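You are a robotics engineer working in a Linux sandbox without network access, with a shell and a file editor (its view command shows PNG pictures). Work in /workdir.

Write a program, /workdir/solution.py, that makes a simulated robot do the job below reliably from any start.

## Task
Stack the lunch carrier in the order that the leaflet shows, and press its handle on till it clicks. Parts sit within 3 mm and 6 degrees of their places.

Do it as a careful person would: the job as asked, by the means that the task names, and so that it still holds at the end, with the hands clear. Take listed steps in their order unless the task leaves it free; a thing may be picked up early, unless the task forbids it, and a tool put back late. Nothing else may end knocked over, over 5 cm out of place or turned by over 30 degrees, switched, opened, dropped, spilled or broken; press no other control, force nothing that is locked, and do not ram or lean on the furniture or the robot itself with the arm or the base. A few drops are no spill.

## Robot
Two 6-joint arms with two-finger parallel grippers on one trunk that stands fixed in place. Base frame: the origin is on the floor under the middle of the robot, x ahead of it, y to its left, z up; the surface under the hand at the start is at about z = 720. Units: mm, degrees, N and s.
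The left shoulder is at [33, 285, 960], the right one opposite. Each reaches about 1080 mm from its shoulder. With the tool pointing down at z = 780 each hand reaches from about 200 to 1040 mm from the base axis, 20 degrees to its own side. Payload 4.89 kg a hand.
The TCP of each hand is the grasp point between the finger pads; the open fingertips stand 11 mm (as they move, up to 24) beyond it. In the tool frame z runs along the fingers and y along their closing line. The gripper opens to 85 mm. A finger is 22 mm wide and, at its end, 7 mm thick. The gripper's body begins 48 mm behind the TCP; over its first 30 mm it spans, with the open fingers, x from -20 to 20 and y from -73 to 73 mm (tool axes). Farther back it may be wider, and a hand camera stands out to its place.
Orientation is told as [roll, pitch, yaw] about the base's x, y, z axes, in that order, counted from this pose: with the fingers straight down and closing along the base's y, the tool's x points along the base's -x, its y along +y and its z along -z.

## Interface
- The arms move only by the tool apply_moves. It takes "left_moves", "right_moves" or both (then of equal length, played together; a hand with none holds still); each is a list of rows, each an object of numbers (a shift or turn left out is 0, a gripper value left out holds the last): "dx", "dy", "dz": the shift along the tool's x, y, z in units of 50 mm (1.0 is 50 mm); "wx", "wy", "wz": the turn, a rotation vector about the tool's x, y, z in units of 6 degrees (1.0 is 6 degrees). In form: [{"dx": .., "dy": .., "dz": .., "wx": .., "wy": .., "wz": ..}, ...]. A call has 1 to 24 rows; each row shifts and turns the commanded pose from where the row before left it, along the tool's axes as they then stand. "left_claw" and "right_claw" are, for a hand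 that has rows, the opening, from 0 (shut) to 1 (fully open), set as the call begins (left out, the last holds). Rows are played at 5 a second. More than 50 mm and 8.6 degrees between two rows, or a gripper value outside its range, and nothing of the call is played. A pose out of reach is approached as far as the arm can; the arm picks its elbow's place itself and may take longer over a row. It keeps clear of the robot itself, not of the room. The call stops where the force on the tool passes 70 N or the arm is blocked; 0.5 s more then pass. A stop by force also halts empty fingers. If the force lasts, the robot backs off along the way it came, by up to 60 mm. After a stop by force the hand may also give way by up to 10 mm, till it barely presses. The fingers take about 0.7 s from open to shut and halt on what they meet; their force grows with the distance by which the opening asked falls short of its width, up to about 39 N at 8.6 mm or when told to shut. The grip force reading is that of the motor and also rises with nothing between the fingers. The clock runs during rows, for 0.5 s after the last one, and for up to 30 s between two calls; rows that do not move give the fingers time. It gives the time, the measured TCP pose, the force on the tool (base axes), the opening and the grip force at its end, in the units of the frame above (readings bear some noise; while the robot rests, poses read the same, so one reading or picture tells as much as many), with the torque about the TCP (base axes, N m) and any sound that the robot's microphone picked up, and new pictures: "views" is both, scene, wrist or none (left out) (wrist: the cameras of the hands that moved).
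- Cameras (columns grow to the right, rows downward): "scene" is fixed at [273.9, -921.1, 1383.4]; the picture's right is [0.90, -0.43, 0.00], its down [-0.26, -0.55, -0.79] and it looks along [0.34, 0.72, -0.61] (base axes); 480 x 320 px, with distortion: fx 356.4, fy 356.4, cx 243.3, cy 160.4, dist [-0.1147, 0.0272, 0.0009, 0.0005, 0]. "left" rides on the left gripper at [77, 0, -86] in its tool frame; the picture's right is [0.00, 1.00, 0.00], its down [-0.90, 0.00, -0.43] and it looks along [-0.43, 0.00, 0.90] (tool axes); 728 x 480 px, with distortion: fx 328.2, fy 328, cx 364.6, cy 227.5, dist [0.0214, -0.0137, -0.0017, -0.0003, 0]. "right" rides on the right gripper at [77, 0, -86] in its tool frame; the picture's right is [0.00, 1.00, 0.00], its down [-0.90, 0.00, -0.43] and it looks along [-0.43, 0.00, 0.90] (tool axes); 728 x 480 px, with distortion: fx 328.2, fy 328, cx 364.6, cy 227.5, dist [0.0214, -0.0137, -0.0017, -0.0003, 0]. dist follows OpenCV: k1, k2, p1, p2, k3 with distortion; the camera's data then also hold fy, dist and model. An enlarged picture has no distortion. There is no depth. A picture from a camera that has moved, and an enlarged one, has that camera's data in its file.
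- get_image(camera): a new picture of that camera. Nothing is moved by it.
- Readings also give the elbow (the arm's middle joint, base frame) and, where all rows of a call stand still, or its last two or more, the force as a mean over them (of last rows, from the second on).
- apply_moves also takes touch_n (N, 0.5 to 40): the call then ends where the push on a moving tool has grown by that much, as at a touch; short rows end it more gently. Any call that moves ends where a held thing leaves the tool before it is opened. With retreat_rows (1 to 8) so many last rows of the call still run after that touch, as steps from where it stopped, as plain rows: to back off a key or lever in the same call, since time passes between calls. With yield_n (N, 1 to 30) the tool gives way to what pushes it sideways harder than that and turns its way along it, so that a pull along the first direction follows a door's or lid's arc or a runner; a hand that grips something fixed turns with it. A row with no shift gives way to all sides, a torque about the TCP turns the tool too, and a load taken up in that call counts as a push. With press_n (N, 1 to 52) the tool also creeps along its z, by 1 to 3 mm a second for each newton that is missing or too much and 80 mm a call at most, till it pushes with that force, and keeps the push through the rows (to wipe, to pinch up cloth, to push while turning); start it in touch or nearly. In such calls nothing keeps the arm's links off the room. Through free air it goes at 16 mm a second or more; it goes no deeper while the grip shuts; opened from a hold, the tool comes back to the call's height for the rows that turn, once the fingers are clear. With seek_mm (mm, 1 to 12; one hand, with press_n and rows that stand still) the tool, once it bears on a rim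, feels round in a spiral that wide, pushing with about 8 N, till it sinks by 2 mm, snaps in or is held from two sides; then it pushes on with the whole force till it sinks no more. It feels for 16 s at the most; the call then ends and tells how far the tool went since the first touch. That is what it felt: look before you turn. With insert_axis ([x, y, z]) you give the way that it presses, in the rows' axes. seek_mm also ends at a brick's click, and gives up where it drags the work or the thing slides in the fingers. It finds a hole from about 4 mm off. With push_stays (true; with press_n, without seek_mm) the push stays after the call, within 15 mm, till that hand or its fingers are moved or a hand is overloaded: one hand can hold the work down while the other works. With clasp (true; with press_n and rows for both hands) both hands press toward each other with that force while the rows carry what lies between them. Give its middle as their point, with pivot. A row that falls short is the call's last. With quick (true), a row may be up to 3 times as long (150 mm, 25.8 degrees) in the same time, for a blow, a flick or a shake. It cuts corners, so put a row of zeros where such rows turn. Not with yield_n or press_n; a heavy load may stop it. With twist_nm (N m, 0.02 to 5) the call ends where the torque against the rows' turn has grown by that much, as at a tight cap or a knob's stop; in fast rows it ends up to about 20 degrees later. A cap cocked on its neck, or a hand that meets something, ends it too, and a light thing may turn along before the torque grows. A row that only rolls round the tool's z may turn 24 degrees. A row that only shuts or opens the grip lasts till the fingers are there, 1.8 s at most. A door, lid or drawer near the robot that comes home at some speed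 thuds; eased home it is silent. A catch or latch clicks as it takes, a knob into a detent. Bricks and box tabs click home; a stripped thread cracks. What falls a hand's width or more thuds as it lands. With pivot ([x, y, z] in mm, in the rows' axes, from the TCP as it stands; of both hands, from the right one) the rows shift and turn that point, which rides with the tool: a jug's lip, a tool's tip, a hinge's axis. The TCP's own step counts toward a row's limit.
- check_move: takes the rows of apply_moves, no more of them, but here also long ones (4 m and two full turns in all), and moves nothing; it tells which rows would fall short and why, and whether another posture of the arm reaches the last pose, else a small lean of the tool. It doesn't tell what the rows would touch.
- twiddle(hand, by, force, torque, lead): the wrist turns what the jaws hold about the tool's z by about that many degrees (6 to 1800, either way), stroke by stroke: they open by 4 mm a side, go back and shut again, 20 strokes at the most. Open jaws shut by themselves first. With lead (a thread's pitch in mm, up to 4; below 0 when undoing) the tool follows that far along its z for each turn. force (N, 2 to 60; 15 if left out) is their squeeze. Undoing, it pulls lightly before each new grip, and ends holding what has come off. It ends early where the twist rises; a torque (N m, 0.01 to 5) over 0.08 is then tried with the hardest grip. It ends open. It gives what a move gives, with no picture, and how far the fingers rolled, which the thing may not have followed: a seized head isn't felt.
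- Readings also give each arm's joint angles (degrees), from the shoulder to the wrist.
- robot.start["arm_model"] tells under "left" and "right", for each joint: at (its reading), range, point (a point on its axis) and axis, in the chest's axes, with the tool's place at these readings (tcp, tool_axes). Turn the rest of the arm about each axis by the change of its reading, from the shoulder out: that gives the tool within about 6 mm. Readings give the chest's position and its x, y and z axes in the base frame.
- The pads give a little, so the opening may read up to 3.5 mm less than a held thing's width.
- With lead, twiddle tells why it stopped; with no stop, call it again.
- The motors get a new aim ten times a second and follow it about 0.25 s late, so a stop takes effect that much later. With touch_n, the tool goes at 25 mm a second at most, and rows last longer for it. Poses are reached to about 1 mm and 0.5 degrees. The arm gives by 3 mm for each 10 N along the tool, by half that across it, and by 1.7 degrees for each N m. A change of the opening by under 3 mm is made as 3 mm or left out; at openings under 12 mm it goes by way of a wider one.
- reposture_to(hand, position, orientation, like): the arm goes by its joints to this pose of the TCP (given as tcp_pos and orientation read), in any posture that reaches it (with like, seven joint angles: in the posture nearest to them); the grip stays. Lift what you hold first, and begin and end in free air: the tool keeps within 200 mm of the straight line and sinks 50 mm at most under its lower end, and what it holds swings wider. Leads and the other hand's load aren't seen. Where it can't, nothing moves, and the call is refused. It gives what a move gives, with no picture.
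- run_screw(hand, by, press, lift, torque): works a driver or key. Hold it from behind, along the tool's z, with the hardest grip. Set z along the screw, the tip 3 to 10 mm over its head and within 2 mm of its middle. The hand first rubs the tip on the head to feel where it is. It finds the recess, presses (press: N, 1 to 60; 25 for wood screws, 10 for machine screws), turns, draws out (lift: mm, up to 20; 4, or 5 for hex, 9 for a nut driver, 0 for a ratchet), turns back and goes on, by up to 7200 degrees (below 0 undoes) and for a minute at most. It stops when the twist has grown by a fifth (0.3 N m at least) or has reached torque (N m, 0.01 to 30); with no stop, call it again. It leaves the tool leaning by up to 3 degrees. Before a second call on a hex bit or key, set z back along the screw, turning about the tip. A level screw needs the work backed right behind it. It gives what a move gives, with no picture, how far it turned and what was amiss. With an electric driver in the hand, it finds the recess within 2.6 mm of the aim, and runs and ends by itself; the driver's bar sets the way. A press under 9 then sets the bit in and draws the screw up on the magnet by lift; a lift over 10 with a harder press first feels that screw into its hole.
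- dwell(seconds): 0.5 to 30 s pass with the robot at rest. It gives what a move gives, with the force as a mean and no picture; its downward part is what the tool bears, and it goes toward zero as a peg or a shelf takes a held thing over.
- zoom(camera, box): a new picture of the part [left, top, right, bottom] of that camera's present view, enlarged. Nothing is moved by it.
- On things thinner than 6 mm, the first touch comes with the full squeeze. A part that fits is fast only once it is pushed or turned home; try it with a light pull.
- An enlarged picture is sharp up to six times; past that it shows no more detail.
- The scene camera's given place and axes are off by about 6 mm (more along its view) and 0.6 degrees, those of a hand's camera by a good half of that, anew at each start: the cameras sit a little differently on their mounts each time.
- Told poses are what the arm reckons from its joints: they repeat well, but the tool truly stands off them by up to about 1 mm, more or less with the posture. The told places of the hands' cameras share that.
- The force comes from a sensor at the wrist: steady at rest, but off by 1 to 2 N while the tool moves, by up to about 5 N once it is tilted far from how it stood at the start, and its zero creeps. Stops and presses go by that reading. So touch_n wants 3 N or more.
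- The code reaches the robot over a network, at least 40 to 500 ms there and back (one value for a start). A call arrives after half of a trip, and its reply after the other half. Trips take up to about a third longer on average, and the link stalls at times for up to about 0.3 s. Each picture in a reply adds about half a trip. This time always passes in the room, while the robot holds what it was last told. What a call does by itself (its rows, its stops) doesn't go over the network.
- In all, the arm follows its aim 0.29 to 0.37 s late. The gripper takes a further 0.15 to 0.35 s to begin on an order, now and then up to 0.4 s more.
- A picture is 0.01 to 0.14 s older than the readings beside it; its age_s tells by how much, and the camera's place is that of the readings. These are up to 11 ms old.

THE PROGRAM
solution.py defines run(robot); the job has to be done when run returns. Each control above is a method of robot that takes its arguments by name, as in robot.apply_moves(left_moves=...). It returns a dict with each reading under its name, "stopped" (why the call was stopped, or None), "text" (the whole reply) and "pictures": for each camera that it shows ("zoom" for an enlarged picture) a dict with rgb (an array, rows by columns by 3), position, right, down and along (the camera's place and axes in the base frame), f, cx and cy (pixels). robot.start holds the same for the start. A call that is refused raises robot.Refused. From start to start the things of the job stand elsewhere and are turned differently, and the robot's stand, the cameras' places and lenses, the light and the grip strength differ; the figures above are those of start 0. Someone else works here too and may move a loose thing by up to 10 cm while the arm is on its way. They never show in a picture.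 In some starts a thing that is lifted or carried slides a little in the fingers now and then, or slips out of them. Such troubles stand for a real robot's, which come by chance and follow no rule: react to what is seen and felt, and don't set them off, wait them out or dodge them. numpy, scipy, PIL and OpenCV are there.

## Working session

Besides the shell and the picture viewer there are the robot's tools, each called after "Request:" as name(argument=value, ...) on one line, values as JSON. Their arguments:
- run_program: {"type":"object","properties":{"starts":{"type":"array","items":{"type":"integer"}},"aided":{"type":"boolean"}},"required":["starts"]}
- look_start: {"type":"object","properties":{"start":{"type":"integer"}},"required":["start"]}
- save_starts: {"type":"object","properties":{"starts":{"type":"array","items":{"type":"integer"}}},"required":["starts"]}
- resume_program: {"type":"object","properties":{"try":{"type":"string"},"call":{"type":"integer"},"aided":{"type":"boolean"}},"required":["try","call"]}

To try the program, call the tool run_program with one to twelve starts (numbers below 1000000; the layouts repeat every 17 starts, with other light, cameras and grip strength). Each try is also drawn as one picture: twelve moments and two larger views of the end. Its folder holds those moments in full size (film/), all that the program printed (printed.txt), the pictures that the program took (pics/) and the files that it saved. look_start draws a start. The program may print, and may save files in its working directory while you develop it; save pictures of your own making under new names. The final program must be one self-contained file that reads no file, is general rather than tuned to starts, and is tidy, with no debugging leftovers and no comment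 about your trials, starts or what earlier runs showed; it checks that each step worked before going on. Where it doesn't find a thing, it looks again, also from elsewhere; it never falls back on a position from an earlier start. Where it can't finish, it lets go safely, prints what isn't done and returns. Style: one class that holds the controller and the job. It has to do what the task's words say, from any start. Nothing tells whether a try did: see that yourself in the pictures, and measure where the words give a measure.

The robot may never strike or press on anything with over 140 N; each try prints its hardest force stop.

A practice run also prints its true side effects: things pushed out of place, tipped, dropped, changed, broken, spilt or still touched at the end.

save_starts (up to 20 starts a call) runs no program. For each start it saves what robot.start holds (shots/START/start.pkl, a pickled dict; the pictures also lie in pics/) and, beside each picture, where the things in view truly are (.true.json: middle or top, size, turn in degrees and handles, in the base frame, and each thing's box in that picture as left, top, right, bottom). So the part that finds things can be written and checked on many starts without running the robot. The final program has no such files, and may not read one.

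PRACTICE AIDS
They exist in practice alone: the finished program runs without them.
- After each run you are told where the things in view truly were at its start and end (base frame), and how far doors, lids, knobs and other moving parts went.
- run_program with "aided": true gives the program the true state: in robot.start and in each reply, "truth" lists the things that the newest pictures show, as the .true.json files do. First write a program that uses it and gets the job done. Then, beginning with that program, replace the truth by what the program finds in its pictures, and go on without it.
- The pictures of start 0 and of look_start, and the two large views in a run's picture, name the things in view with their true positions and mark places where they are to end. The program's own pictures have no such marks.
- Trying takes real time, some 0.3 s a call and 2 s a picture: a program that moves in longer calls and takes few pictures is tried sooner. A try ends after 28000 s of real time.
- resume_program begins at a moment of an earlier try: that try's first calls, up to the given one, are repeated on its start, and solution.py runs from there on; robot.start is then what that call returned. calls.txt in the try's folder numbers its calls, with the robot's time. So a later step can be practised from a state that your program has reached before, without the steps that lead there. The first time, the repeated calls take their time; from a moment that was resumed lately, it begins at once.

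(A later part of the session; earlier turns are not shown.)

```bash
cd /workdir; ls; ls src dev runs; cat dev/build.sh; wc -l src/*; cat src/a_head.py src/b_geo.py src/c_parts.py
```

```text
__pycache__
dev
pics
runs
shots
solution.py
src
start0
dev:
base.py
build.sh
cal.py
cal2.py
cal3.py
dbg.py
e1.py
e2.py
e3.py
f1.py
lf.py
lib.py
m.png
m2.png
mont.py
scenes0.png
scenes1.png
shapes.py
t1.py
t2.py
truths.py
vis.py

runs:
002_start0
003_start0
004_start1
005_start1
005_start10

src:
a_head.py
b_geo.py
c_parts.py
d_pic.py
e_find.py
f_arm.py
g_job.py
h_tmp.py
#!/bin/bash
cd /workdir; cat src/[a-z]_*.py > solution.py
if [ "$1" != final ]; then echo "SAVE=${1:-1}" >> solution.py; cat dev/dbg.py >> solution.py; [ -n "$2" ] && cat "$2" >> solution.py; fi
python3 -m py_compile solution.py && wc -l solution.py
   15 src/a_head.py
  157 src/b_geo.py
  103 src/c_parts.py
  116 src/d_pic.py
  194 src/e_find.py
   83 src/f_arm.py
  322 src/g_job.py
    7 src/h_tmp.py
  997 total
"""Stacks the lunch carrier in the order of its leaflet and presses the handle on.

Lengths are in mm, angles in degrees, poses are 4x4 matrices in the base frame.
"""
from itertools import product
from types import SimpleNamespace as Record

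import cv2
import numpy as np
from scipy.optimize import least_squares
from scipy.spatial.transform import Rotation

X, Y, Z = np.eye(3)
TABLE = 720.0

# ---------------------------------------------------------------- poses

def unit(v):
    return v / np.maximum(np.linalg.norm(v, axis=-1, keepdims=True), 1e-9)


def turn(vector):
    """Rotation matrix of a rotation vector given in degrees."""
    return Rotation.from_rotvec(np.asarray(vector, float), degrees=True).as_matrix()


def turn_vector(matrix):
    return Rotation.from_matrix(matrix).as_rotvec(degrees=True)


def pose(position=(0, 0, 0), rotation=np.eye(3)):
    matrix = np.eye(4)
    matrix[:3, :3], matrix[:3, 3] = rotation, position
    return matrix


def inverse(p):
    return np.linalg.inv(p)


def carry(p, points):
    return np.asarray(points, float) @ p[:3, :3].T + p[:3, 3]


def shifted(p, shift):
    return pose(p[:3, 3] + shift, p[:3, :3])


def nudged(p, step):
    """The pose shifted by step[:3] and turned about its own origin by step[3:]."""
    return pose(p[:3, 3] + step[:3], turn(step[3:]) @ p[:3, :3])


def difference(p, q):
    """The step that nudges q onto p."""
    return np.r_[p[:3, 3] - q[:3, 3], turn_vector(p[:3, :3] @ q[:3, :3].T)]


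def heading(p):
    return np.degrees(np.arctan2(p[1, 0], p[0, 0]))


def wrapped(angle, period=360.0):
    return (angle + period / 2) % period - period / 2


def standing(x, y, yaw=0.0, z=TABLE):
    return pose([x, y, z], turn(yaw * Z))


def lean(p):
    """How far the pose's z axis is off the vertical."""
    return np.degrees(np.arccos(min(1.0, p[2, 2])))


HALF_TURN = pose(rotation=turn(180 * Z))


# ---------------------------------------------------------------- shapes
# A shape has outline samples and solids that hide what lies behind them.
# A sample is a row: point, tangent, two half sides of the cross-section,
# its corner radius, and a flag for bars darker than their surroundings.

def bar(start, end, count, side_a=(0, 0, 0), side_b=(0, 0, 0), radius=0.0, dark=0):
    start, end = np.array(start, float), np.array(end, float)
    points = start + np.outer((np.arange(count) + 0.5) / count, end - start)
    return np.c_[points, np.tile(np.r_[unit(end - start), side_a, side_b, radius, dark], (count, 1))]


def ring(z, ring_radius, count, half_width=0.0, half_height=0.0, radius=0.0, dark=0):
    angle = (np.arange(count) + 0.5) * 2 * np.pi / count
    out = np.c_[np.cos(angle), np.sin(angle), 0 * angle]
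    rest = np.tile(np.r_[half_height * Z, radius, dark], (count, 1))
    return np.c_[out * ring_radius + z * Z, np.cross(Z, out), out * half_width, rest]


def box_outline(centre, half, radius, counts):
    rows = []
    for i in range(3):
        along = np.eye(3)[i] * (half[i] - 2 * radius)
        sides = [np.eye(3)[j] * (half[j] - radius) for j in range(3) if j != i]
        if counts[i]:
            rows.append(bar(centre - along, centre + along, counts[i], *sides, radius))
    return np.vstack(rows)


def moved_outline(rows, p):
    vectors = rows[:, 3:12].reshape(-1, 3) @ p[:3, :3].T
    return np.c_[carry(p, rows[:, :3]), vectors.reshape(-1, 9), rows[:, 12:]]


def both_ends(rows):
    rows = np.vstack(rows)
    return np.vstack([rows, moved_outline(rows, HALF_TURN)])


def box(centre, half, rotation=np.eye(3)):
    return pose(centre, rotation), np.array(half, float), False


def cylinder(centre, radius, half_length, rotation=np.eye(3)):
    return pose(centre, rotation), np.array([radius, radius, half_length], float), True


def placed(solids, p):
    return [(p @ place, half, is_round) for place, half, is_round in solids]


def hidden(eye, points, solids):
    """Which points have one of the solids between them and the eye."""
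    covered = np.zeros(len(points), bool)
    for place, half, is_round in solids:
        origin = (eye - place[:3, 3]) @ place[:3, :3]
        ray = (points - eye) @ place[:3, :3]
        ray[np.abs(ray) < 1e-9] = 1e-9
        low, high = (-half - origin) / ray, (half - origin) / ray
        enter, leave = np.minimum(low, high).max(1), np.maximum(low, high).min(1)
        if is_round:
            a = (ray[:, :2] ** 2).sum(1)
            b = ray[:, :2] @ origin[:2]
            root = np.sqrt(np.maximum(b * b - a * (origin[:2] @ origin[:2] - half[0] ** 2), 0))
            enter, leave = np.maximum(enter, (-b - root) / a), np.minimum(leave, (-b + root) / a)
        covered |= np.maximum(enter, 0) < np.minimum(leave, 1)
    return covered


def distances(points, solids):
    """Each point's distance to the nearest of the solids."""
    nearest = np.full(len(points), 1e3)
    for place, half, is_round in solids:
        local = np.abs((points - place[:3, 3]) @ place[:3, :3])
        beyond = local - half
        if is_round:
            beyond = np.c_[np.hypot(local[:, 0], local[:, 1]) - half[0], beyond[:, 2]]
        distance = np.linalg.norm(np.maximum(beyond, 0), axis=1) + np.minimum(beyond.max(1), 0)
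        nearest = np.minimum(nearest, distance)
    return nearest


def silhouette(shape, p, eye):
    """Outline points of a shape as seen from the eye, with tangents, outward normals and dark flags."""
    rows = np.vstack([shape.outline, shape.outline])
    side = np.repeat([1.0, -1.0], len(shape.outline))[:, None]
    points = carry(p, rows[:, :3])
    tangent, a, b = (rows[:, i:i + 3] @ p[:3, :3].T for i in (3, 6, 9))
    across = np.cross(tangent, unit(points - eye))
    normal = side * unit(across)
    for half_side in (a, b):
        points = points + half_side * np.sign((half_side * normal).sum(1, keepdims=True))
    return points + rows[:, 12:13] * normal, tangent, normal, rows[:, 13], np.linalg.norm(across, axis=1) > 0.2


# ---------------------------------------------------------------- the things of the job
# Origins lie in the middle of the underside; x runs through the ears, straps or sockets.
# "coarse" and "marks" are sparse templates that find a thing's place and its turn.

STRAP_OFFSET = 65.5
STRAP_TOP = 198.0
BASE_TOP = 3.0
TIN_HEIGHT = 54.6
TIN_WALL = 53.6
EAR_BOTTOM = 34.4
NESTING = 5.0
GRIP_HEIGHT = 39.9
CROSSBAR_HEIGHT = 3.4
SOCKET_DEPTH = 13.0
HUES = {"red": 2.0, "yellow": 45.0, "blue": 222.0}


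def tin_shape():
    centre, half = np.array([65.6, 0, 41.0]), np.array([9.6, 13.4, 6.55])
    ear = [box_outline(centre, half, 0.9, (8, 12, 4))]
    for side in (1, -1):
        ear.append(bar([STRAP_OFFSET + 2.45 * side, -7, 47.75], [STRAP_OFFSET + 2.45 * side, 7, 47.75], 4))
        ear.append(bar([STRAP_OFFSET - 1.5, 7.95 * side, 47.75], [STRAP_OFFSET + 1.5, 7.95 * side, 47.75], 2))
    marks = [bar([75, -11, 47], [75, 11, 47], 6), bar([59, 13.4, 47], [73, 13.4, 47], 4),
             bar([59, -13.4, 47], [73, -13.4, 47], 4)]
    return Record(outline=np.vstack([ring(53.7, TIN_WALL, 140, 1.6, 0.65, 0.2, dark=1), both_ends(ear)]),
                  solids=[cylinder([0, 0, 28.2], 55.1, 23.3), box(centre, half - 0.5),
                          box(centre * [-1, 1, 1], half - 0.5)],
                  coarse=np.vstack([ring(54, 55.3, 20), ring(54, 51.9, 19)]), marks=both_ends(marks))


def frame_shape():
    x = STRAP_OFFSET
    end = [bar([53, 0, 1.2], [70, 0, 1.2], 7, 11.3 * Y, 1.2 * Z), bar([66, -10, 1.2], [66, 10, 1.2], 8, 5 * X, 1.2 * Z),
           bar([x, 0, 10], [x, 0, 189], 50, 1.45 * X, 6.9 * Y), bar([x, -2.8, 197], [x, 2.8, 197], 5, 0.65 * X, Z)]
    marks = [bar([x, -3, STRAP_TOP], [x, 3, STRAP_TOP], 1)]
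    solids = [cylinder([0, 0, 1.2], 51.0, 1.7), box([0, 0, 1.2], [71, 11.3, 1.7])]
    for side in (1, -1):
        end.append(bar([x, 6.55 * side, 191.4], [x, 3.6 * side, 197.3], 4, 1.05 * X))
        marks.append(bar([x, 6.9 * side, 10], [x, 6.9 * side, 189], 14))
        solids += [box([x * side, 0, 95.4], [1.45, 6.9, 95.4]), box([x * side, 0, 191], [0.65, 3.8, 6])]
    return Record(outline=np.vstack([ring(1.2, 51.0, 100, 0, 1.2), both_ends(end)]), solids=solids,
                  coarse=ring(2, 51.0, 36), marks=both_ends(marks))


def lid_shape():
    return Record(outline=np.vstack([ring(6.95, 52.7, 120, 2.5, 0, 0.5), ring(25.4, 8.7, 40, 2, 4.4, 1, dark=1)]),
                  solids=[cylinder([0, 0, 6.95], 55.3, 1.5), cylinder([0, 0, 25.4], 11.2, 5.4)],
                  coarse=np.vstack([ring(7, 55.7, 28), ring(26, 12.3, 10)]), marks=None)


def handle_shape():
    along_x = turn(90 * Y)
    centre, half = np.array([65.5, 0, 9.0]), np.array([8.4, 13.2, 9.0])
    end = [box_outline(centre, half, 1.0, (6, 9, 6)),
           bar([47, 0, GRIP_HEIGHT], [57, 0, GRIP_HEIGHT], 4, radius=2.9),
           bar([STRAP_OFFSET, 0, 19], [STRAP_OFFSET, 0, 31], 5, radius=2.9),
           moved_outline(ring(42.3, 6.7, 16, 1, 0.5, 1.5, dark=1), pose(GRIP_HEIGHT * Z, along_x))]
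    middle = [bar([-41, 0, GRIP_HEIGHT], [41, 0, GRIP_HEIGHT], 36, radius=9.2, dark=1),
              bar([-54, 0, CROSSBAR_HEIGHT], [54, 0, CROSSBAR_HEIGHT], 36, 8 * Y, 1.2 * Z)]
    solids = [cylinder(GRIP_HEIGHT * Z, 9.0, 43.8, along_x), box(CROSSBAR_HEIGHT * Z, [58, 8, 1.2])]
    for side in (1, -1):
        solids += [box(centre * [side, 1, 1], half - 0.5), cylinder([STRAP_OFFSET * side, 0, 26], 2.7, 11),
                   cylinder([53 * side, 0, GRIP_HEIGHT], 2.7, 9, along_x)]
    coarse = both_ends([bar([-42, 9.8, 0], [42, 9.8, 0], 9), bar([44.3, -6, 0], [44.3, 6, 0], 3)])
    return Record(outline=np.vstack(middle + [both_ends(end)]), solids=solids, coarse=coarse, marks=None)


LEAFLET_FACE = pose(rotation=np.c_[-Y, turn(30 * Y) @ Z, turn(30 * Y) @ -X])


def leaflet_shape():
    """The origin is the middle of the bottom edge, and the board leans back towards +x."""
    border = [bar([-205, 3, 0], [205, 3, 0], 50), bar([-205, 303, 0], [205, 303, 0], 20),
              bar([210, 6, 0], [210, 300, 0], 25), bar([-210, 6, 0], [-210, 300, 0], 25)]
    grid = [bar([x, 12, 0], [x, 270, 0], 16, radius=0.8, dark=1) for x in (-101, 0, 101)]
    grid.append(bar([-200, 142, 0], [200, 142, 0], 25, radius=0.8, dark=1))
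    outline = moved_outline(np.vstack(border + grid), LEAFLET_FACE)
    return Record(outline=outline, solids=placed([box([0, 152, -6], [208, 149, 3])], LEAFLET_FACE),
                  coarse=outline[::3], marks=None)


TIN, FRAME, LID, HANDLE, LEAFLET = tin_shape(), frame_shape(), lid_shape(), handle_shape(), leaflet_shape()
HANDLE_ON_ITS_SIDE = pose(9.3 * Z, turn(100 * X)) @ pose(-GRIP_HEIGHT * Z)

FINGERS_DOWN = np.diag([-1.0, 1.0, -1.0])
CAMERA = pose([77, 0, -86], np.c_[Y, turn(-25.57 * Y) @ -X, turn(-25.57 * Y) @ Z])


def fingertip(opening):
    """How far the fingertips stand beyond the TCP."""
    return float(np.interp(opening, [0, 25, 50, 70, 85], [24, 23.5, 20.5, 16, 11]))


def gripper_solids(opening):
    tip = fingertip(opening)
    solids = [box([0, 0, -80], [20, 75, 42])]
    for side in (1, -1):
        solids += [box([0, side * (opening / 2 + 7), tip - 25], [12.5, 8.5, 26]),
                   box([0, side * (opening / 2 + 16), tip - 55], [17, 19, 17])]
    return solids
```

```bash
cd /workdir; cat src/d_pic.py src/e_find.py
```

```text
# ---------------------------------------------------------------- pictures

def make_view(picture, mount=np.eye(4), solids=()):
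    """A picture with its camera; mount corrects the told camera pose, solids are in the way."""
    axes = np.c_[picture["right"], picture["down"], picture["along"]]
    told = pose(picture["position"], Rotation.from_matrix(axes).as_matrix())
    image = picture["rgb"].astype(np.float32)
    image *= 128 / max(float(np.median(image[::4, ::4])), 30)
    camera = told @ mount
    return Record(told=told, camera=camera, eye=camera[:3, 3], image=image, solids=list(solids), blurred={}, field=None,
                  focal=np.array([picture["f"], picture.get("fy", picture["f"])], float),
                  centre=np.array([picture["cx"], picture["cy"]], float),
                  dist=np.array(picture.get("dist", np.zeros(5)), float),
                  size=np.array(image.shape[1::-1], float))


def project(view, points):
    local = (np.asarray(points, float) - view.eye) @ view.camera[:3, :3]
    xy = np.clip(local[..., :2] / np.maximum(local[..., 2:], 1.0), -1.7, 1.7)
    if view.dist.any():
        k1, k2, p1, p2, k3 = view.dist
        x, y = xy[..., 0], xy[..., 1]
        r2 = np.minimum(x * x + y * y, 2.5)
        radial = 1 + r2 * (k1 + r2 * (k2 + r2 * k3))
        xy = np.stack([x * radial + 2 * p1 * x * y + p2 * (r2 + 2 * x * x),
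                       y * radial + 2 * p2 * x * y + p1 * (r2 + 2 * y * y)], -1)
    return xy * view.focal + view.centre


def in_picture(view, points, margin=4):
    pixel = project(view, points)
    ahead = (points - view.eye) @ view.camera[:3, 2] > 20
    return ahead & (pixel >= margin).all(-1) & (pixel < view.size - margin).all(-1)


def colours(view, points, blur=0.7):
    """The picture's colours where the points appear."""
    blur = max(0.5, round(2 * blur) / 2)
    if blur not in view.blurred:
        view.blurred[blur] = cv2.GaussianBlur(view.image, (0, 0), blur)
    pixel = project(view, points).astype(np.float32)
    count = pixel.size // 2
    grid = np.resize(pixel, (count // 256 + 1, 256, 2))
    found = cv2.remap(view.blurred[blur], grid, None, cv2.INTER_LINEAR, borderMode=cv2.BORDER_REPLICATE)
    return found.reshape(-1, 3)[:count].reshape(pixel.shape[:-1] + (3,))


def visible_outline(view, shape, p, others=()):
    points, tangent, normal, dark, usable = silhouette(shape, p, view.eye)
    usable &= in_picture(view, points)
    index = np.flatnonzero(usable)
    solids = placed(shape.solids, p) + view.solids + list(others)
    index = index[~hidden(view.eye, points[index] + 0.6 * normal[index], solids)]
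    return Record(points=points[index], tangent=tangent[index], normal=normal[index], dark=dark[index], index=index)


def edges_near(view, outline, reach):
    """Offsets (mm) and strengths (0 to 1) of the picture's best edges across each outline point."""
    depth = (outline.points - view.eye) @ view.camera[:3, 2]
    pixel_mm = np.median(depth) / view.focal[0]
    step = max(0.7 * pixel_mm, reach / 24)
    half = int(np.ceil(reach / step)) + 2
    offsets = np.arange(-half, half + 1) * step
    along = np.linspace(-1, 1, 5) * max(1.0, 2 * pixel_mm)
    grid = (outline.points[:, None, None] + outline.normal[:, None, None] * offsets[:, None, None]
            + outline.tangent[:, None, None] * along[:, None])
    profile = colours(view, grid, max(0.8, 0.8 * step / pixel_mm)).mean(2)
    slope = (profile[:, 2:] - profile[:, :-2]) / (profile[:, 1:-1].mean(2, keepdims=True) + 60) * 188
    light = slope.mean(2)
    size = np.sqrt(light ** 2 + 0.5 * ((slope - light[..., None]) ** 2).mean(2))
    size[(outline.dark[:, None] > 0) & (light < 0)] = 0
    left, middle, right = size[:, :-2], size[:, 1:-1], size[:, 2:]
    peak = (middle > left) & (middle >= right)
    place = offsets[2:-2] + step * np.where(peak, 0.5 * (left - right) / np.minimum(left - 2 * middle + right, -1e-6), 0)
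    floor = max(2.0, 2.5 * np.quantile(size, 0.35))
    strength = peak * middle ** 2 / (middle ** 2 + floor ** 2)
    strength *= np.sqrt(middle / (cv2.dilate(middle, np.ones((1, 11), np.uint8)) + 1e-6))
    best = np.argsort(-strength, 1)[:, :4]
    return np.take_along_axis(place, best, 1), np.take_along_axis(strength, best, 1), pixel_mm


def fit(views, shape, guess, freedom, reach=6.0, others=(), prior=None, axes=np.eye(3)):
    """Fits a shape's outline to the pictures.

    freedom holds the spreads of the six pose errors, in the given axes, about the prior (else the guess).
    The result has the pose, the share of the outline that lies on edges, and the information gained.
    """
    prior = guess if prior is None else prior
    basis = np.kron(np.eye(2), axes)
    stiffness = basis @ np.diag(1 / np.square(np.asarray(freedom, float))) @ basis.T
    result = Record(pose=guess, support=0.0, seen=0, information=np.zeros((6, 6)))
    for span in [s for s in (reach, reach / 2, reach / 4) if s > 2.0] + [2.0, 1.5]:
        p, rows = result.pose, []
        for view in views:
            outline = visible_outline(view, shape, p, others)
            if len(outline.points) >= 8:
                offset, strength, pixel_mm = edges_near(view, outline, span)
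                lever = np.radians(np.cross(outline.points - p[:3, 3], outline.normal))
                rows.append((np.c_[outline.normal, lever], offset, strength,
                             np.full((len(offset), 1), max(0.2, 0.6 * pixel_mm))))
        if not rows:
            return result
        jacobian, offset, strength, finest = (np.vstack(part) for part in zip(*rows))
        step, pull = np.zeros(6), difference(prior, p)
        for width in span * np.geomspace(0.5, 0.12, 12):
            width = np.maximum(width, finest)
            match = strength * np.exp(-0.5 * ((offset - (jacobian @ step)[:, None]) / width) ** 2)
            share = match / (match.sum(1, keepdims=True) + 0.15) / (6 * width ** 2)
            information = jacobian.T @ (jacobian * share.sum(1, keepdims=True))
            step = np.linalg.solve(information + stiffness, jacobian.T @ (share * offset).sum(1) + stiffness @ pull)
        match = strength * np.exp(-0.5 * ((offset - (jacobian @ step)[:, None]) / (2 * finest)) ** 2)
        result = Record(pose=nudged(p, step), support=float(match.max(1).mean()), seen=len(offset),
                        information=information)
    return result


# ---------------------------------------------------------------- finding things

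ON_TABLE = (20, 20, 1.5, 0.15, 0.15, 10)


def edge_field(view):
    """The edge direction at each pixel as a doubled angle, up to 1 long, and 0 where the hand is."""
    if view.field is None:
        image = cv2.GaussianBlur(view.image, (0, 0), 1.0)
        slope = cv2.Sobel(image, -1, 1, 0) + 1j * cv2.Sobel(image, -1, 0, 1)
        slope *= 47 / (image.mean(2, keepdims=True) + 60)
        energy = (np.abs(slope) ** 2).mean(2)
        field = (slope ** 2).mean(2) / (energy + max(4.0, 9 * np.quantile(energy, 0.35)))
        rows, columns = np.mgrid[:image.shape[0]:4, :image.shape[1]:4]
        rays = np.c_[(np.c_[columns.ravel(), rows.ravel()] - view.centre) / view.focal, np.ones(rows.size)]
        free = ~hidden(view.eye, carry(view.camera, 200 * rays), view.solids).reshape(rows.shape)
        field *= np.kron(free, np.ones((4, 4)))[:field.shape[0], :field.shape[1]]
        field[[0, -1]], field[:, [0, -1]] = 0, 0
        view.field = field.astype(np.complex64)
    return view.field


def agreement(view, points, tangents):
    """1 where an edge runs along the tangent at a point, -1 where it runs across, 0 where there is none."""
    pixel = project(view, points)
    way = (project(view, points + tangents) - pixel) @ [1, 1j]
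    index = np.clip(np.rint(pixel), 0, view.size - 1).astype(int)
    return -(edge_field(view)[index[..., 1], index[..., 0]] * np.conj(way) ** 2).real / (np.abs(way) ** 2 + 1e-9)


def match_template(view, template, spots, yaw):
    """How well the picture's edges follow a template at each of the spots."""
    template = moved_outline(template, standing(0, 0, yaw, 0))
    parts = np.array_split(spots[:, None], len(spots) // 2000 + 1)
    return np.concatenate([agreement(view, part + template[:, :3], template[:, 3:6]).mean(1) for part in parts])


def merit(view, shape, p, others=(), share=0.7):
    """How well a picture bears a pose out; it counts for less if under that share of the outline is in sight."""
    outline = visible_outline(view, shape, p, others)
    return agreement(view, outline.points, outline.tangent).sum() / max(len(outline.points), share * len(shape.outline))


def spots_in(low, high, z, step):
    x, y = np.meshgrid(np.arange(low[0], high[0] + step, step), np.arange(low[1], high[1] + step, step))
    return np.c_[x.ravel(), y.ravel(), np.full(x.size, z)]


def best_places(view, template, spots, yaws, count, least):
    """The best matches of a template that lie apart from each other, as poses."""
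    if not len(spots):
        return []
    scores = np.array([match_template(view, template, spots, yaw) for yaw in yaws])
    best, found = scores.max(0), []
    while len(found) < count and best.max() > least:
        i = best.argmax()
        found.append(pose(spots[i], turn(yaws[scores[:, i].argmax()] * Z)))
        best[np.linalg.norm(spots - spots[i], axis=1) < 30] = 0
    return found


def best_turns(view, shape, place, count=2):
    """The turns about a place at which a shape's marks show best."""
    if shape.marks is None:
        return [place]
    spots, yaws = spots_in(place[:2, 3] - 2, place[:2, 3] + 2, place[2, 3], 2), np.arange(0, 180, 1.5)
    scores, found = np.array([match_template(view, shape.marks, spots, yaw).max() for yaw in yaws]), []
    for _ in range(count):
        yaw = yaws[scores.argmax()]
        found.append(place @ pose(rotation=turn(yaw * Z)))
        scores[np.abs(wrapped(yaws - yaw, 180)) < 10] = -1
    return found


def hue_saturation(view, rgb):
    """Hue and saturation of colours, with the cast of the picture's grey parts taken out."""
    sample = view.image[::6, ::6].reshape(-1, 3)
    grey = np.median(sample[sample.min(1) >= np.median(sample.min(1))], 0)
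    balanced = (rgb * (grey.mean() / grey) / 255).astype(np.float32)
    hsv = cv2.cvtColor(balanced.reshape(-1, 1, 3), cv2.COLOR_RGB2HSV).reshape(rgb.shape)
    return hsv[..., 0], hsv[..., 1]


def seen_colours(views, p, points):
    """Hue, saturation and brightness at those of a thing's points that are in sight."""
    points, found = carry(p, points), [np.zeros((0, 3))]
    for view in views:
        seen = points[in_picture(view, points) & ~hidden(view.eye, points, view.solids)]
        if len(seen):
            rgb = colours(view, seen)
            found.append(np.c_[(*hue_saturation(view, rgb), rgb.mean(1))])
    return np.vstack(found)


def tin_colour(views, p):
    ears = [[x, y, 47.5] for x in (-72, -66, 66, 72) for y in (-10.5, 10.5)]
    hue, saturation, _ = seen_colours(views, p, ears).T
    for name, wanted in HUES.items():
        if len(hue) and np.mean((np.abs(wrapped(hue - wanted)) < 20) & (saturation > 0.35)) >= 0.6:
            return name
    return None


def looks_like_lid(views, p):
    knob = seen_colours(views, p, ring(31, 4, 6)[:, :3])
    top = seen_colours(views, p, ring(11, 40, 12)[:, :3])
    return len(knob) > 0 and len(top) > 0 and np.median(top[:, 1]) < 0.3 and \
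        np.median(knob[:, 2]) < 0.7 * np.median(top[:, 2])


def is_wood(hue, saturation):
    return (np.abs(wrapped(hue - 14)) < 22) & (saturation > 0.22)


def guesses(view, shape, low, high, taken):
    """Poses at which a shape may rest on the table between two corners, clear of the taken solids."""
    def spots(z, step):
        grid = spots_in(low, high, z, step)
        return grid[in_picture(view, grid, -20) & (distances(grid + 10 * Z, taken) > 5)]

    if shape is LEAFLET:
        return best_places(view, shape.coarse, spots(TABLE, 4), np.arange(-9, 10, 1.5), 2, 0.12)
    if shape is not HANDLE:
        places = best_places(view, shape.coarse, spots(TABLE, 2.5), [0], 4, 0.2)
        return [p for place in places for p in best_turns(view, shape, place)]
    found = []
    for rests in ([np.eye(4)], [HANDLE_ON_ITS_SIDE, HALF_TURN @ HANDLE_ON_ITS_SIDE]):
        height = carry(rests[0], GRIP_HEIGHT * Z)[2]
        grid = spots(TABLE + height, 2.5)
        if len(grid):
            grid = grid[is_wood(*hue_saturation(view, colours(view, grid, 2)))]
        for place in best_places(view, shape.coarse, grid, np.arange(0, 180, 4), 2, 0.3):
            found += [shifted(place, -height * Z) @ rest for rest in rests]
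    return found


def search(views, shape, low, high, others=(), freedom=ON_TABLE):
    """Fits of a shape in the pictures, the best first, each with the view that shows it."""
    found = []
    for view in views:
        for guess in guesses(view, shape, low, high, others):
            result = fit([view], shape, guess, freedom, 5.0, others)
            result.view = view
            result.merit = merit(view, shape, result.pose, others)
            found.append(result)
    return sorted(found, key=lambda result: -result.merit)


def shape_of(name):
    return {"frame": FRAME, "lid": LID, "handle": HANDLE, "leaflet": LEAFLET}.get(name, TIN)


def is_thing(name, result):
    """Whether a fit shows the thing of that name."""
    if name in HUES:
        return result.merit > 0.6 and tin_colour([result.view], result.pose) == name
    if name == "lid":
        return result.merit > 0.7 and looks_like_lid([result.view], result.pose)
    return result.merit > 0.48


def leaflet_order(view, leaflet):
    """The tins' colours from the bottom up in the leaflet's drawing of the finished carrier, or None."""
    grid = spots_in([28, 14], [76, 100], 0, 1.0)
    points = carry(leaflet @ LEAFLET_FACE, grid)
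    hue, saturation = hue_saturation(view, colours(view, points))
    heights = {}
    for name, wanted in HUES.items():
        band = (np.abs(wrapped(hue - wanted)) < 18) & (saturation > 0.45) & in_picture(view, points)
        if band.sum() < 300 or np.std(grid[band, 1]) > 14:
            return None
        heights[name] = np.median(grid[band, 1])
    order = sorted(heights, key=heights.get)
    return order if min(np.diff([heights[name] for name in order])) > 14 else None


def solve_mount(sightings):
    """The camera mount that makes the sightings of one standing tin agree, and their worst disagreement."""
    first = sightings[0].pose
    weights = [np.linalg.inv(np.linalg.cholesky(
        np.linalg.inv(s.information + 1e-3 * np.eye(6)) + np.diag([0.25] * 3 + [0.05] * 3) ** 2)) for s in sightings]

    def errors(x):
        mount, tin = nudged(np.eye(4), x[:6]), standing(x[6], x[7], x[8], TABLE + x[9])
        return [difference(s.view.told @ mount @ inverse(s.view.camera) @ s.pose, tin) for s in sightings]

    def residuals(x):
        return np.r_[np.concatenate([w @ e for w, e in zip(weights, errors(x))]),
                     x[:6] / [3, 3, 8, 0.5, 0.5, 0.5], x[9] / 0.7]

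    x = least_squares(residuals, np.r_[np.zeros(6), first[:2, 3], heading(first), 0], loss="soft_l1", f_scale=2).x
    return nudged(np.eye(4), x[:6]), max(np.linalg.norm(e[:3]) for e in errors(x))
```

```bash
cd /workdir; cat src/f_arm.py src/h_tmp.py dev/dbg.py
```

```text
# ---------------------------------------------------------------- arms and grips

JOINTS = [0, 1, 3, 4, 5, 6]
JOINT_MARGIN = np.array([5, 5, 14, 5, 5, 7])


def arm_links(model, angles):
    """The tool's pose and the joints' points and axes, in the base frame."""
    chain, points, axes = model.chest, [], []
    for point, axis, change in zip(model.points, model.axes, angles - model.at):
        points.append(carry(chain, point))
        axes.append(chain[:3, :3] @ axis)
        rotation = cv2.Rodrigues(axis * np.radians(change))[0]
        chain = chain @ pose(point - rotation @ point, rotation)
    return chain @ model.tool, np.array(points), np.array(axes)


def arm_angles(model, goal, angles, unwind=False):
    """Joint angles for a tool pose, followed from the given ones; None if it is out of reach."""
    angles = np.array(angles, float)
    for _ in range(30):
        tool, points, axes = arm_links(model, angles)
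        error = difference(goal, tool) * [1, 1, 1, 4, 4, 4]
        if np.linalg.norm(error) < 0.5:
            if unwind:
                angles[5] = wrapped(angles[5])
            inside = (angles > model.low + JOINT_MARGIN).all() and (angles < model.high - JOINT_MARGIN).all()
            return angles if inside and 22 < angles[4] < 158 else None
        jacobian = np.c_[np.radians(np.cross(axes, tool[:3, 3] - points)), 4 * axes].T
        step = np.linalg.solve(jacobian.T @ jacobian + 0.01 * np.eye(6), jacobian.T @ error)
        angles += step * min(1, 25 / np.abs(step).max())
        angles[2] = max(angles[2], 6)
    return None


def hand_spheres(opening):
    """Rows of centre and radius that cover the hand, its camera and the wrist, in the tool frame."""
    tip, half = fingertip(opening), opening / 2
    rows = [[0, 0, -85, 38], [0, 0, -125, 42], [0, 0, -180, 48], [0, 0, -240, 55],
            [80, 0, -98, 30], [50, 0, -120, 25]]
    for side in (1, -1):
        rows += [[6, side * (half + 4), tip - 5, 5], [-6, side * (half + 4), tip - 5, 5],
                 [0, side * (half + 6), tip - 22, 11], [0, side * (half + 10), tip - 45, 16],
                 [0, side * (38 + half / 3), -58, 23], [0, side * 35, -85, 25]]
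    return np.array(rows, float)


def body_points(name):
    points = shape_of(name).outline[::6, :3]
    return np.vstack([points, ring(0, 53, 16)[:, :3]]) if name != "handle" else points


def path_between(start, goal, step, turn_step=7.0, long_way=False):
    """Poses along a straight line, with the turn about the vertical taken the short or the long way."""
    change = Rotation.from_matrix(goal[:3, :3] @ start[:3, :3].T).as_quat()
    yaw = wrapped(np.degrees(2 * np.arctan2(change[2], change[3])))
    tilt = turn_vector(turn(-yaw * Z) @ goal[:3, :3] @ start[:3, :3].T)
    if long_way:
        yaw -= np.copysign(360, yaw)
    shift = goal[:3, 3] - start[:3, 3]
    count = int(np.ceil(max(np.linalg.norm(shift) / step, np.hypot(yaw, np.linalg.norm(tilt)) / turn_step, 1)))
    return [pose(start[:3, 3] + t * shift, turn(t * yaw * Z) @ turn(t * tilt) @ start[:3, :3])
            for t in np.arange(1, count + 1) / count]


def grips_for(name, lying=False, anywhere=False):
    """Ways to hold a part: the tool's pose in the part's frame, the opening before and the width held."""
    if name in HUES:
        angles = [90, 65, 115, 38, 142] if anywhere else [90]
        return [Record(tool=standing(0, 0, angle + end, 0) @ pose([TIN_WALL, 0, TIN_HEIGHT + 6.5],
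                                                                  turn(flip * Z) @ FINGERS_DOWN),
                       opening=22, width=(2.0, 8.5), cost=abs(angle - 90))
                for angle, end, flip in product(angles, (0, 180), (90, -90))]
    if name == "lid":
        return [Record(tool=pose(41 * Z, turn(yaw * Z) @ FINGERS_DOWN), opening=46, width=(20, 27), cost=0)
                for yaw in range(0, 360, 30)]
    if lying:
        return [Record(tool=pose([36 * end, 15, CROSSBAR_HEIGHT], np.c_[end * X, end * Z, -Y]),
                       opening=14, width=(0.8, 6.5), cost=0) for end in (1, -1)]
    return [Record(tool=pose((GRIP_HEIGHT + 11) * Z, turn(yaw * Z) @ FINGERS_DOWN), opening=40, width=(15, 22), cost=0)
            for yaw in (0, 180)]


    def run(self):
        self.get_bearings()
        print(self.read_leaflet())


def run(robot):
    LunchCarrierJob(robot).run()


import pickle, time, traceback
np.set_printoptions(precision=2, suppress=True, linewidth=170)
_J = LunchCarrierJob
_view, _play, _fit, _solve, _ident = _J.view, _J.play, fit, solve_mount, _J.identify
_log = open('log.txt', 'w'); _n = [0]; _truth = {}
def L(*a): print(*a, file=_log, flush=True)
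def _name(t):
    return t['name'].split()[0] if 'tin' in t['name'] else t['name'].split()[-1]
def _tr(r):
    for t in r.get('truth') or []: _truth[_name(t)] = t
def view(self, hand, picture):
    v = _view(self, hand, picture); _n[0] += 1; v.n = _n[0]; _tr(self.now)
    if SAVE:
        pickle.dump(dict(pic={k: x for k, x in picture.items() if k != 'rgb'}, png=cv2.imencode('.jpg', picture['rgb'], [1, 98])[1], mount=self.mount[hand], solids=v.solids, hand=hand, tool=v.tool, things=dict(self.things), stacked=dict(self.stacked),
                     load={h: (l.name, l.offset) if l else None for h, l in self.load.items()}, truth=self.now.get('truth')), open(f'v{v.n:03d}.pkl', 'wb'))
    L(f'VIEW {v.n} {hand} t={self.now["clock"]} by', traceback.extract_stack()[-3].name, traceback.extract_stack()[-4].name)
    return v
def play(self, hand, path, **o):
    st = [f.name for f in traceback.extract_stack()[-4:-1]]
    try: return _play(self, hand, path, **o)
    finally:
        r = self.now; e = difference(self.tool(hand), path[-1])
        L(f'  t={r["clock"]} {hand[0]} {"/".join(st)} n={len(path)}', r[hand + '_tcp_pos'], r[hand + '_orientation'], 'err %.1f %.2f' % (np.linalg.norm(e[:3]), np.linalg.norm(e[3:])), 'F', r[hand + '_wrist_force'], 'w', r[hand + '_gripper_width'], {k: x for k, x in o.items()} or '', (r['stopped'] or '')[:70], r.get('heard') or '')
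def P6(p): return np.r_[p[:3, 3], heading(p), lean(p)]
def fit(views, shape, guess, *a, **k):
    r = _fit(views, shape, guess, *a, **k); who = traceback.extract_stack()[-2].name
    if who != 'search':
        L('    fit', who, [n for n in ('red', 'lid', 'handle', 'frame', 'leaflet') if shape_of(n) is shape], 'sup %.2f n %d' % (r.support, r.seen), 'd', difference(r.pose, guess), 'at', P6(r.pose))
    return r
def solve_mount(s):
    m, d = _solve(s); L('MOUNT', difference(m, np.eye(4)), 'dis %.2f' % d, len(s)); return m, d
def identify(self, names, views, *a, **k):
    t = time.time(); f = _ident(self, names, views, *a, **k)
    for n in names:
        T = _truth.get(n); L('  IDENT', n, P6(self.things[n]) if n in f else 'MISSING', max(round(float(merit(v, shape_of(n), self.things[n], self.solids([n]))), 2) for v in views) if n in f else '', (T['centre'], T['yaw'], T['tilt']) if T else '')
    L('  cpu %.1f' % (time.time() - t)); return f
_J.view, _J.play, _J.identify = view, play, identify
_run = run
def run(robot):
    _tr(robot.start); _run(robot)
```

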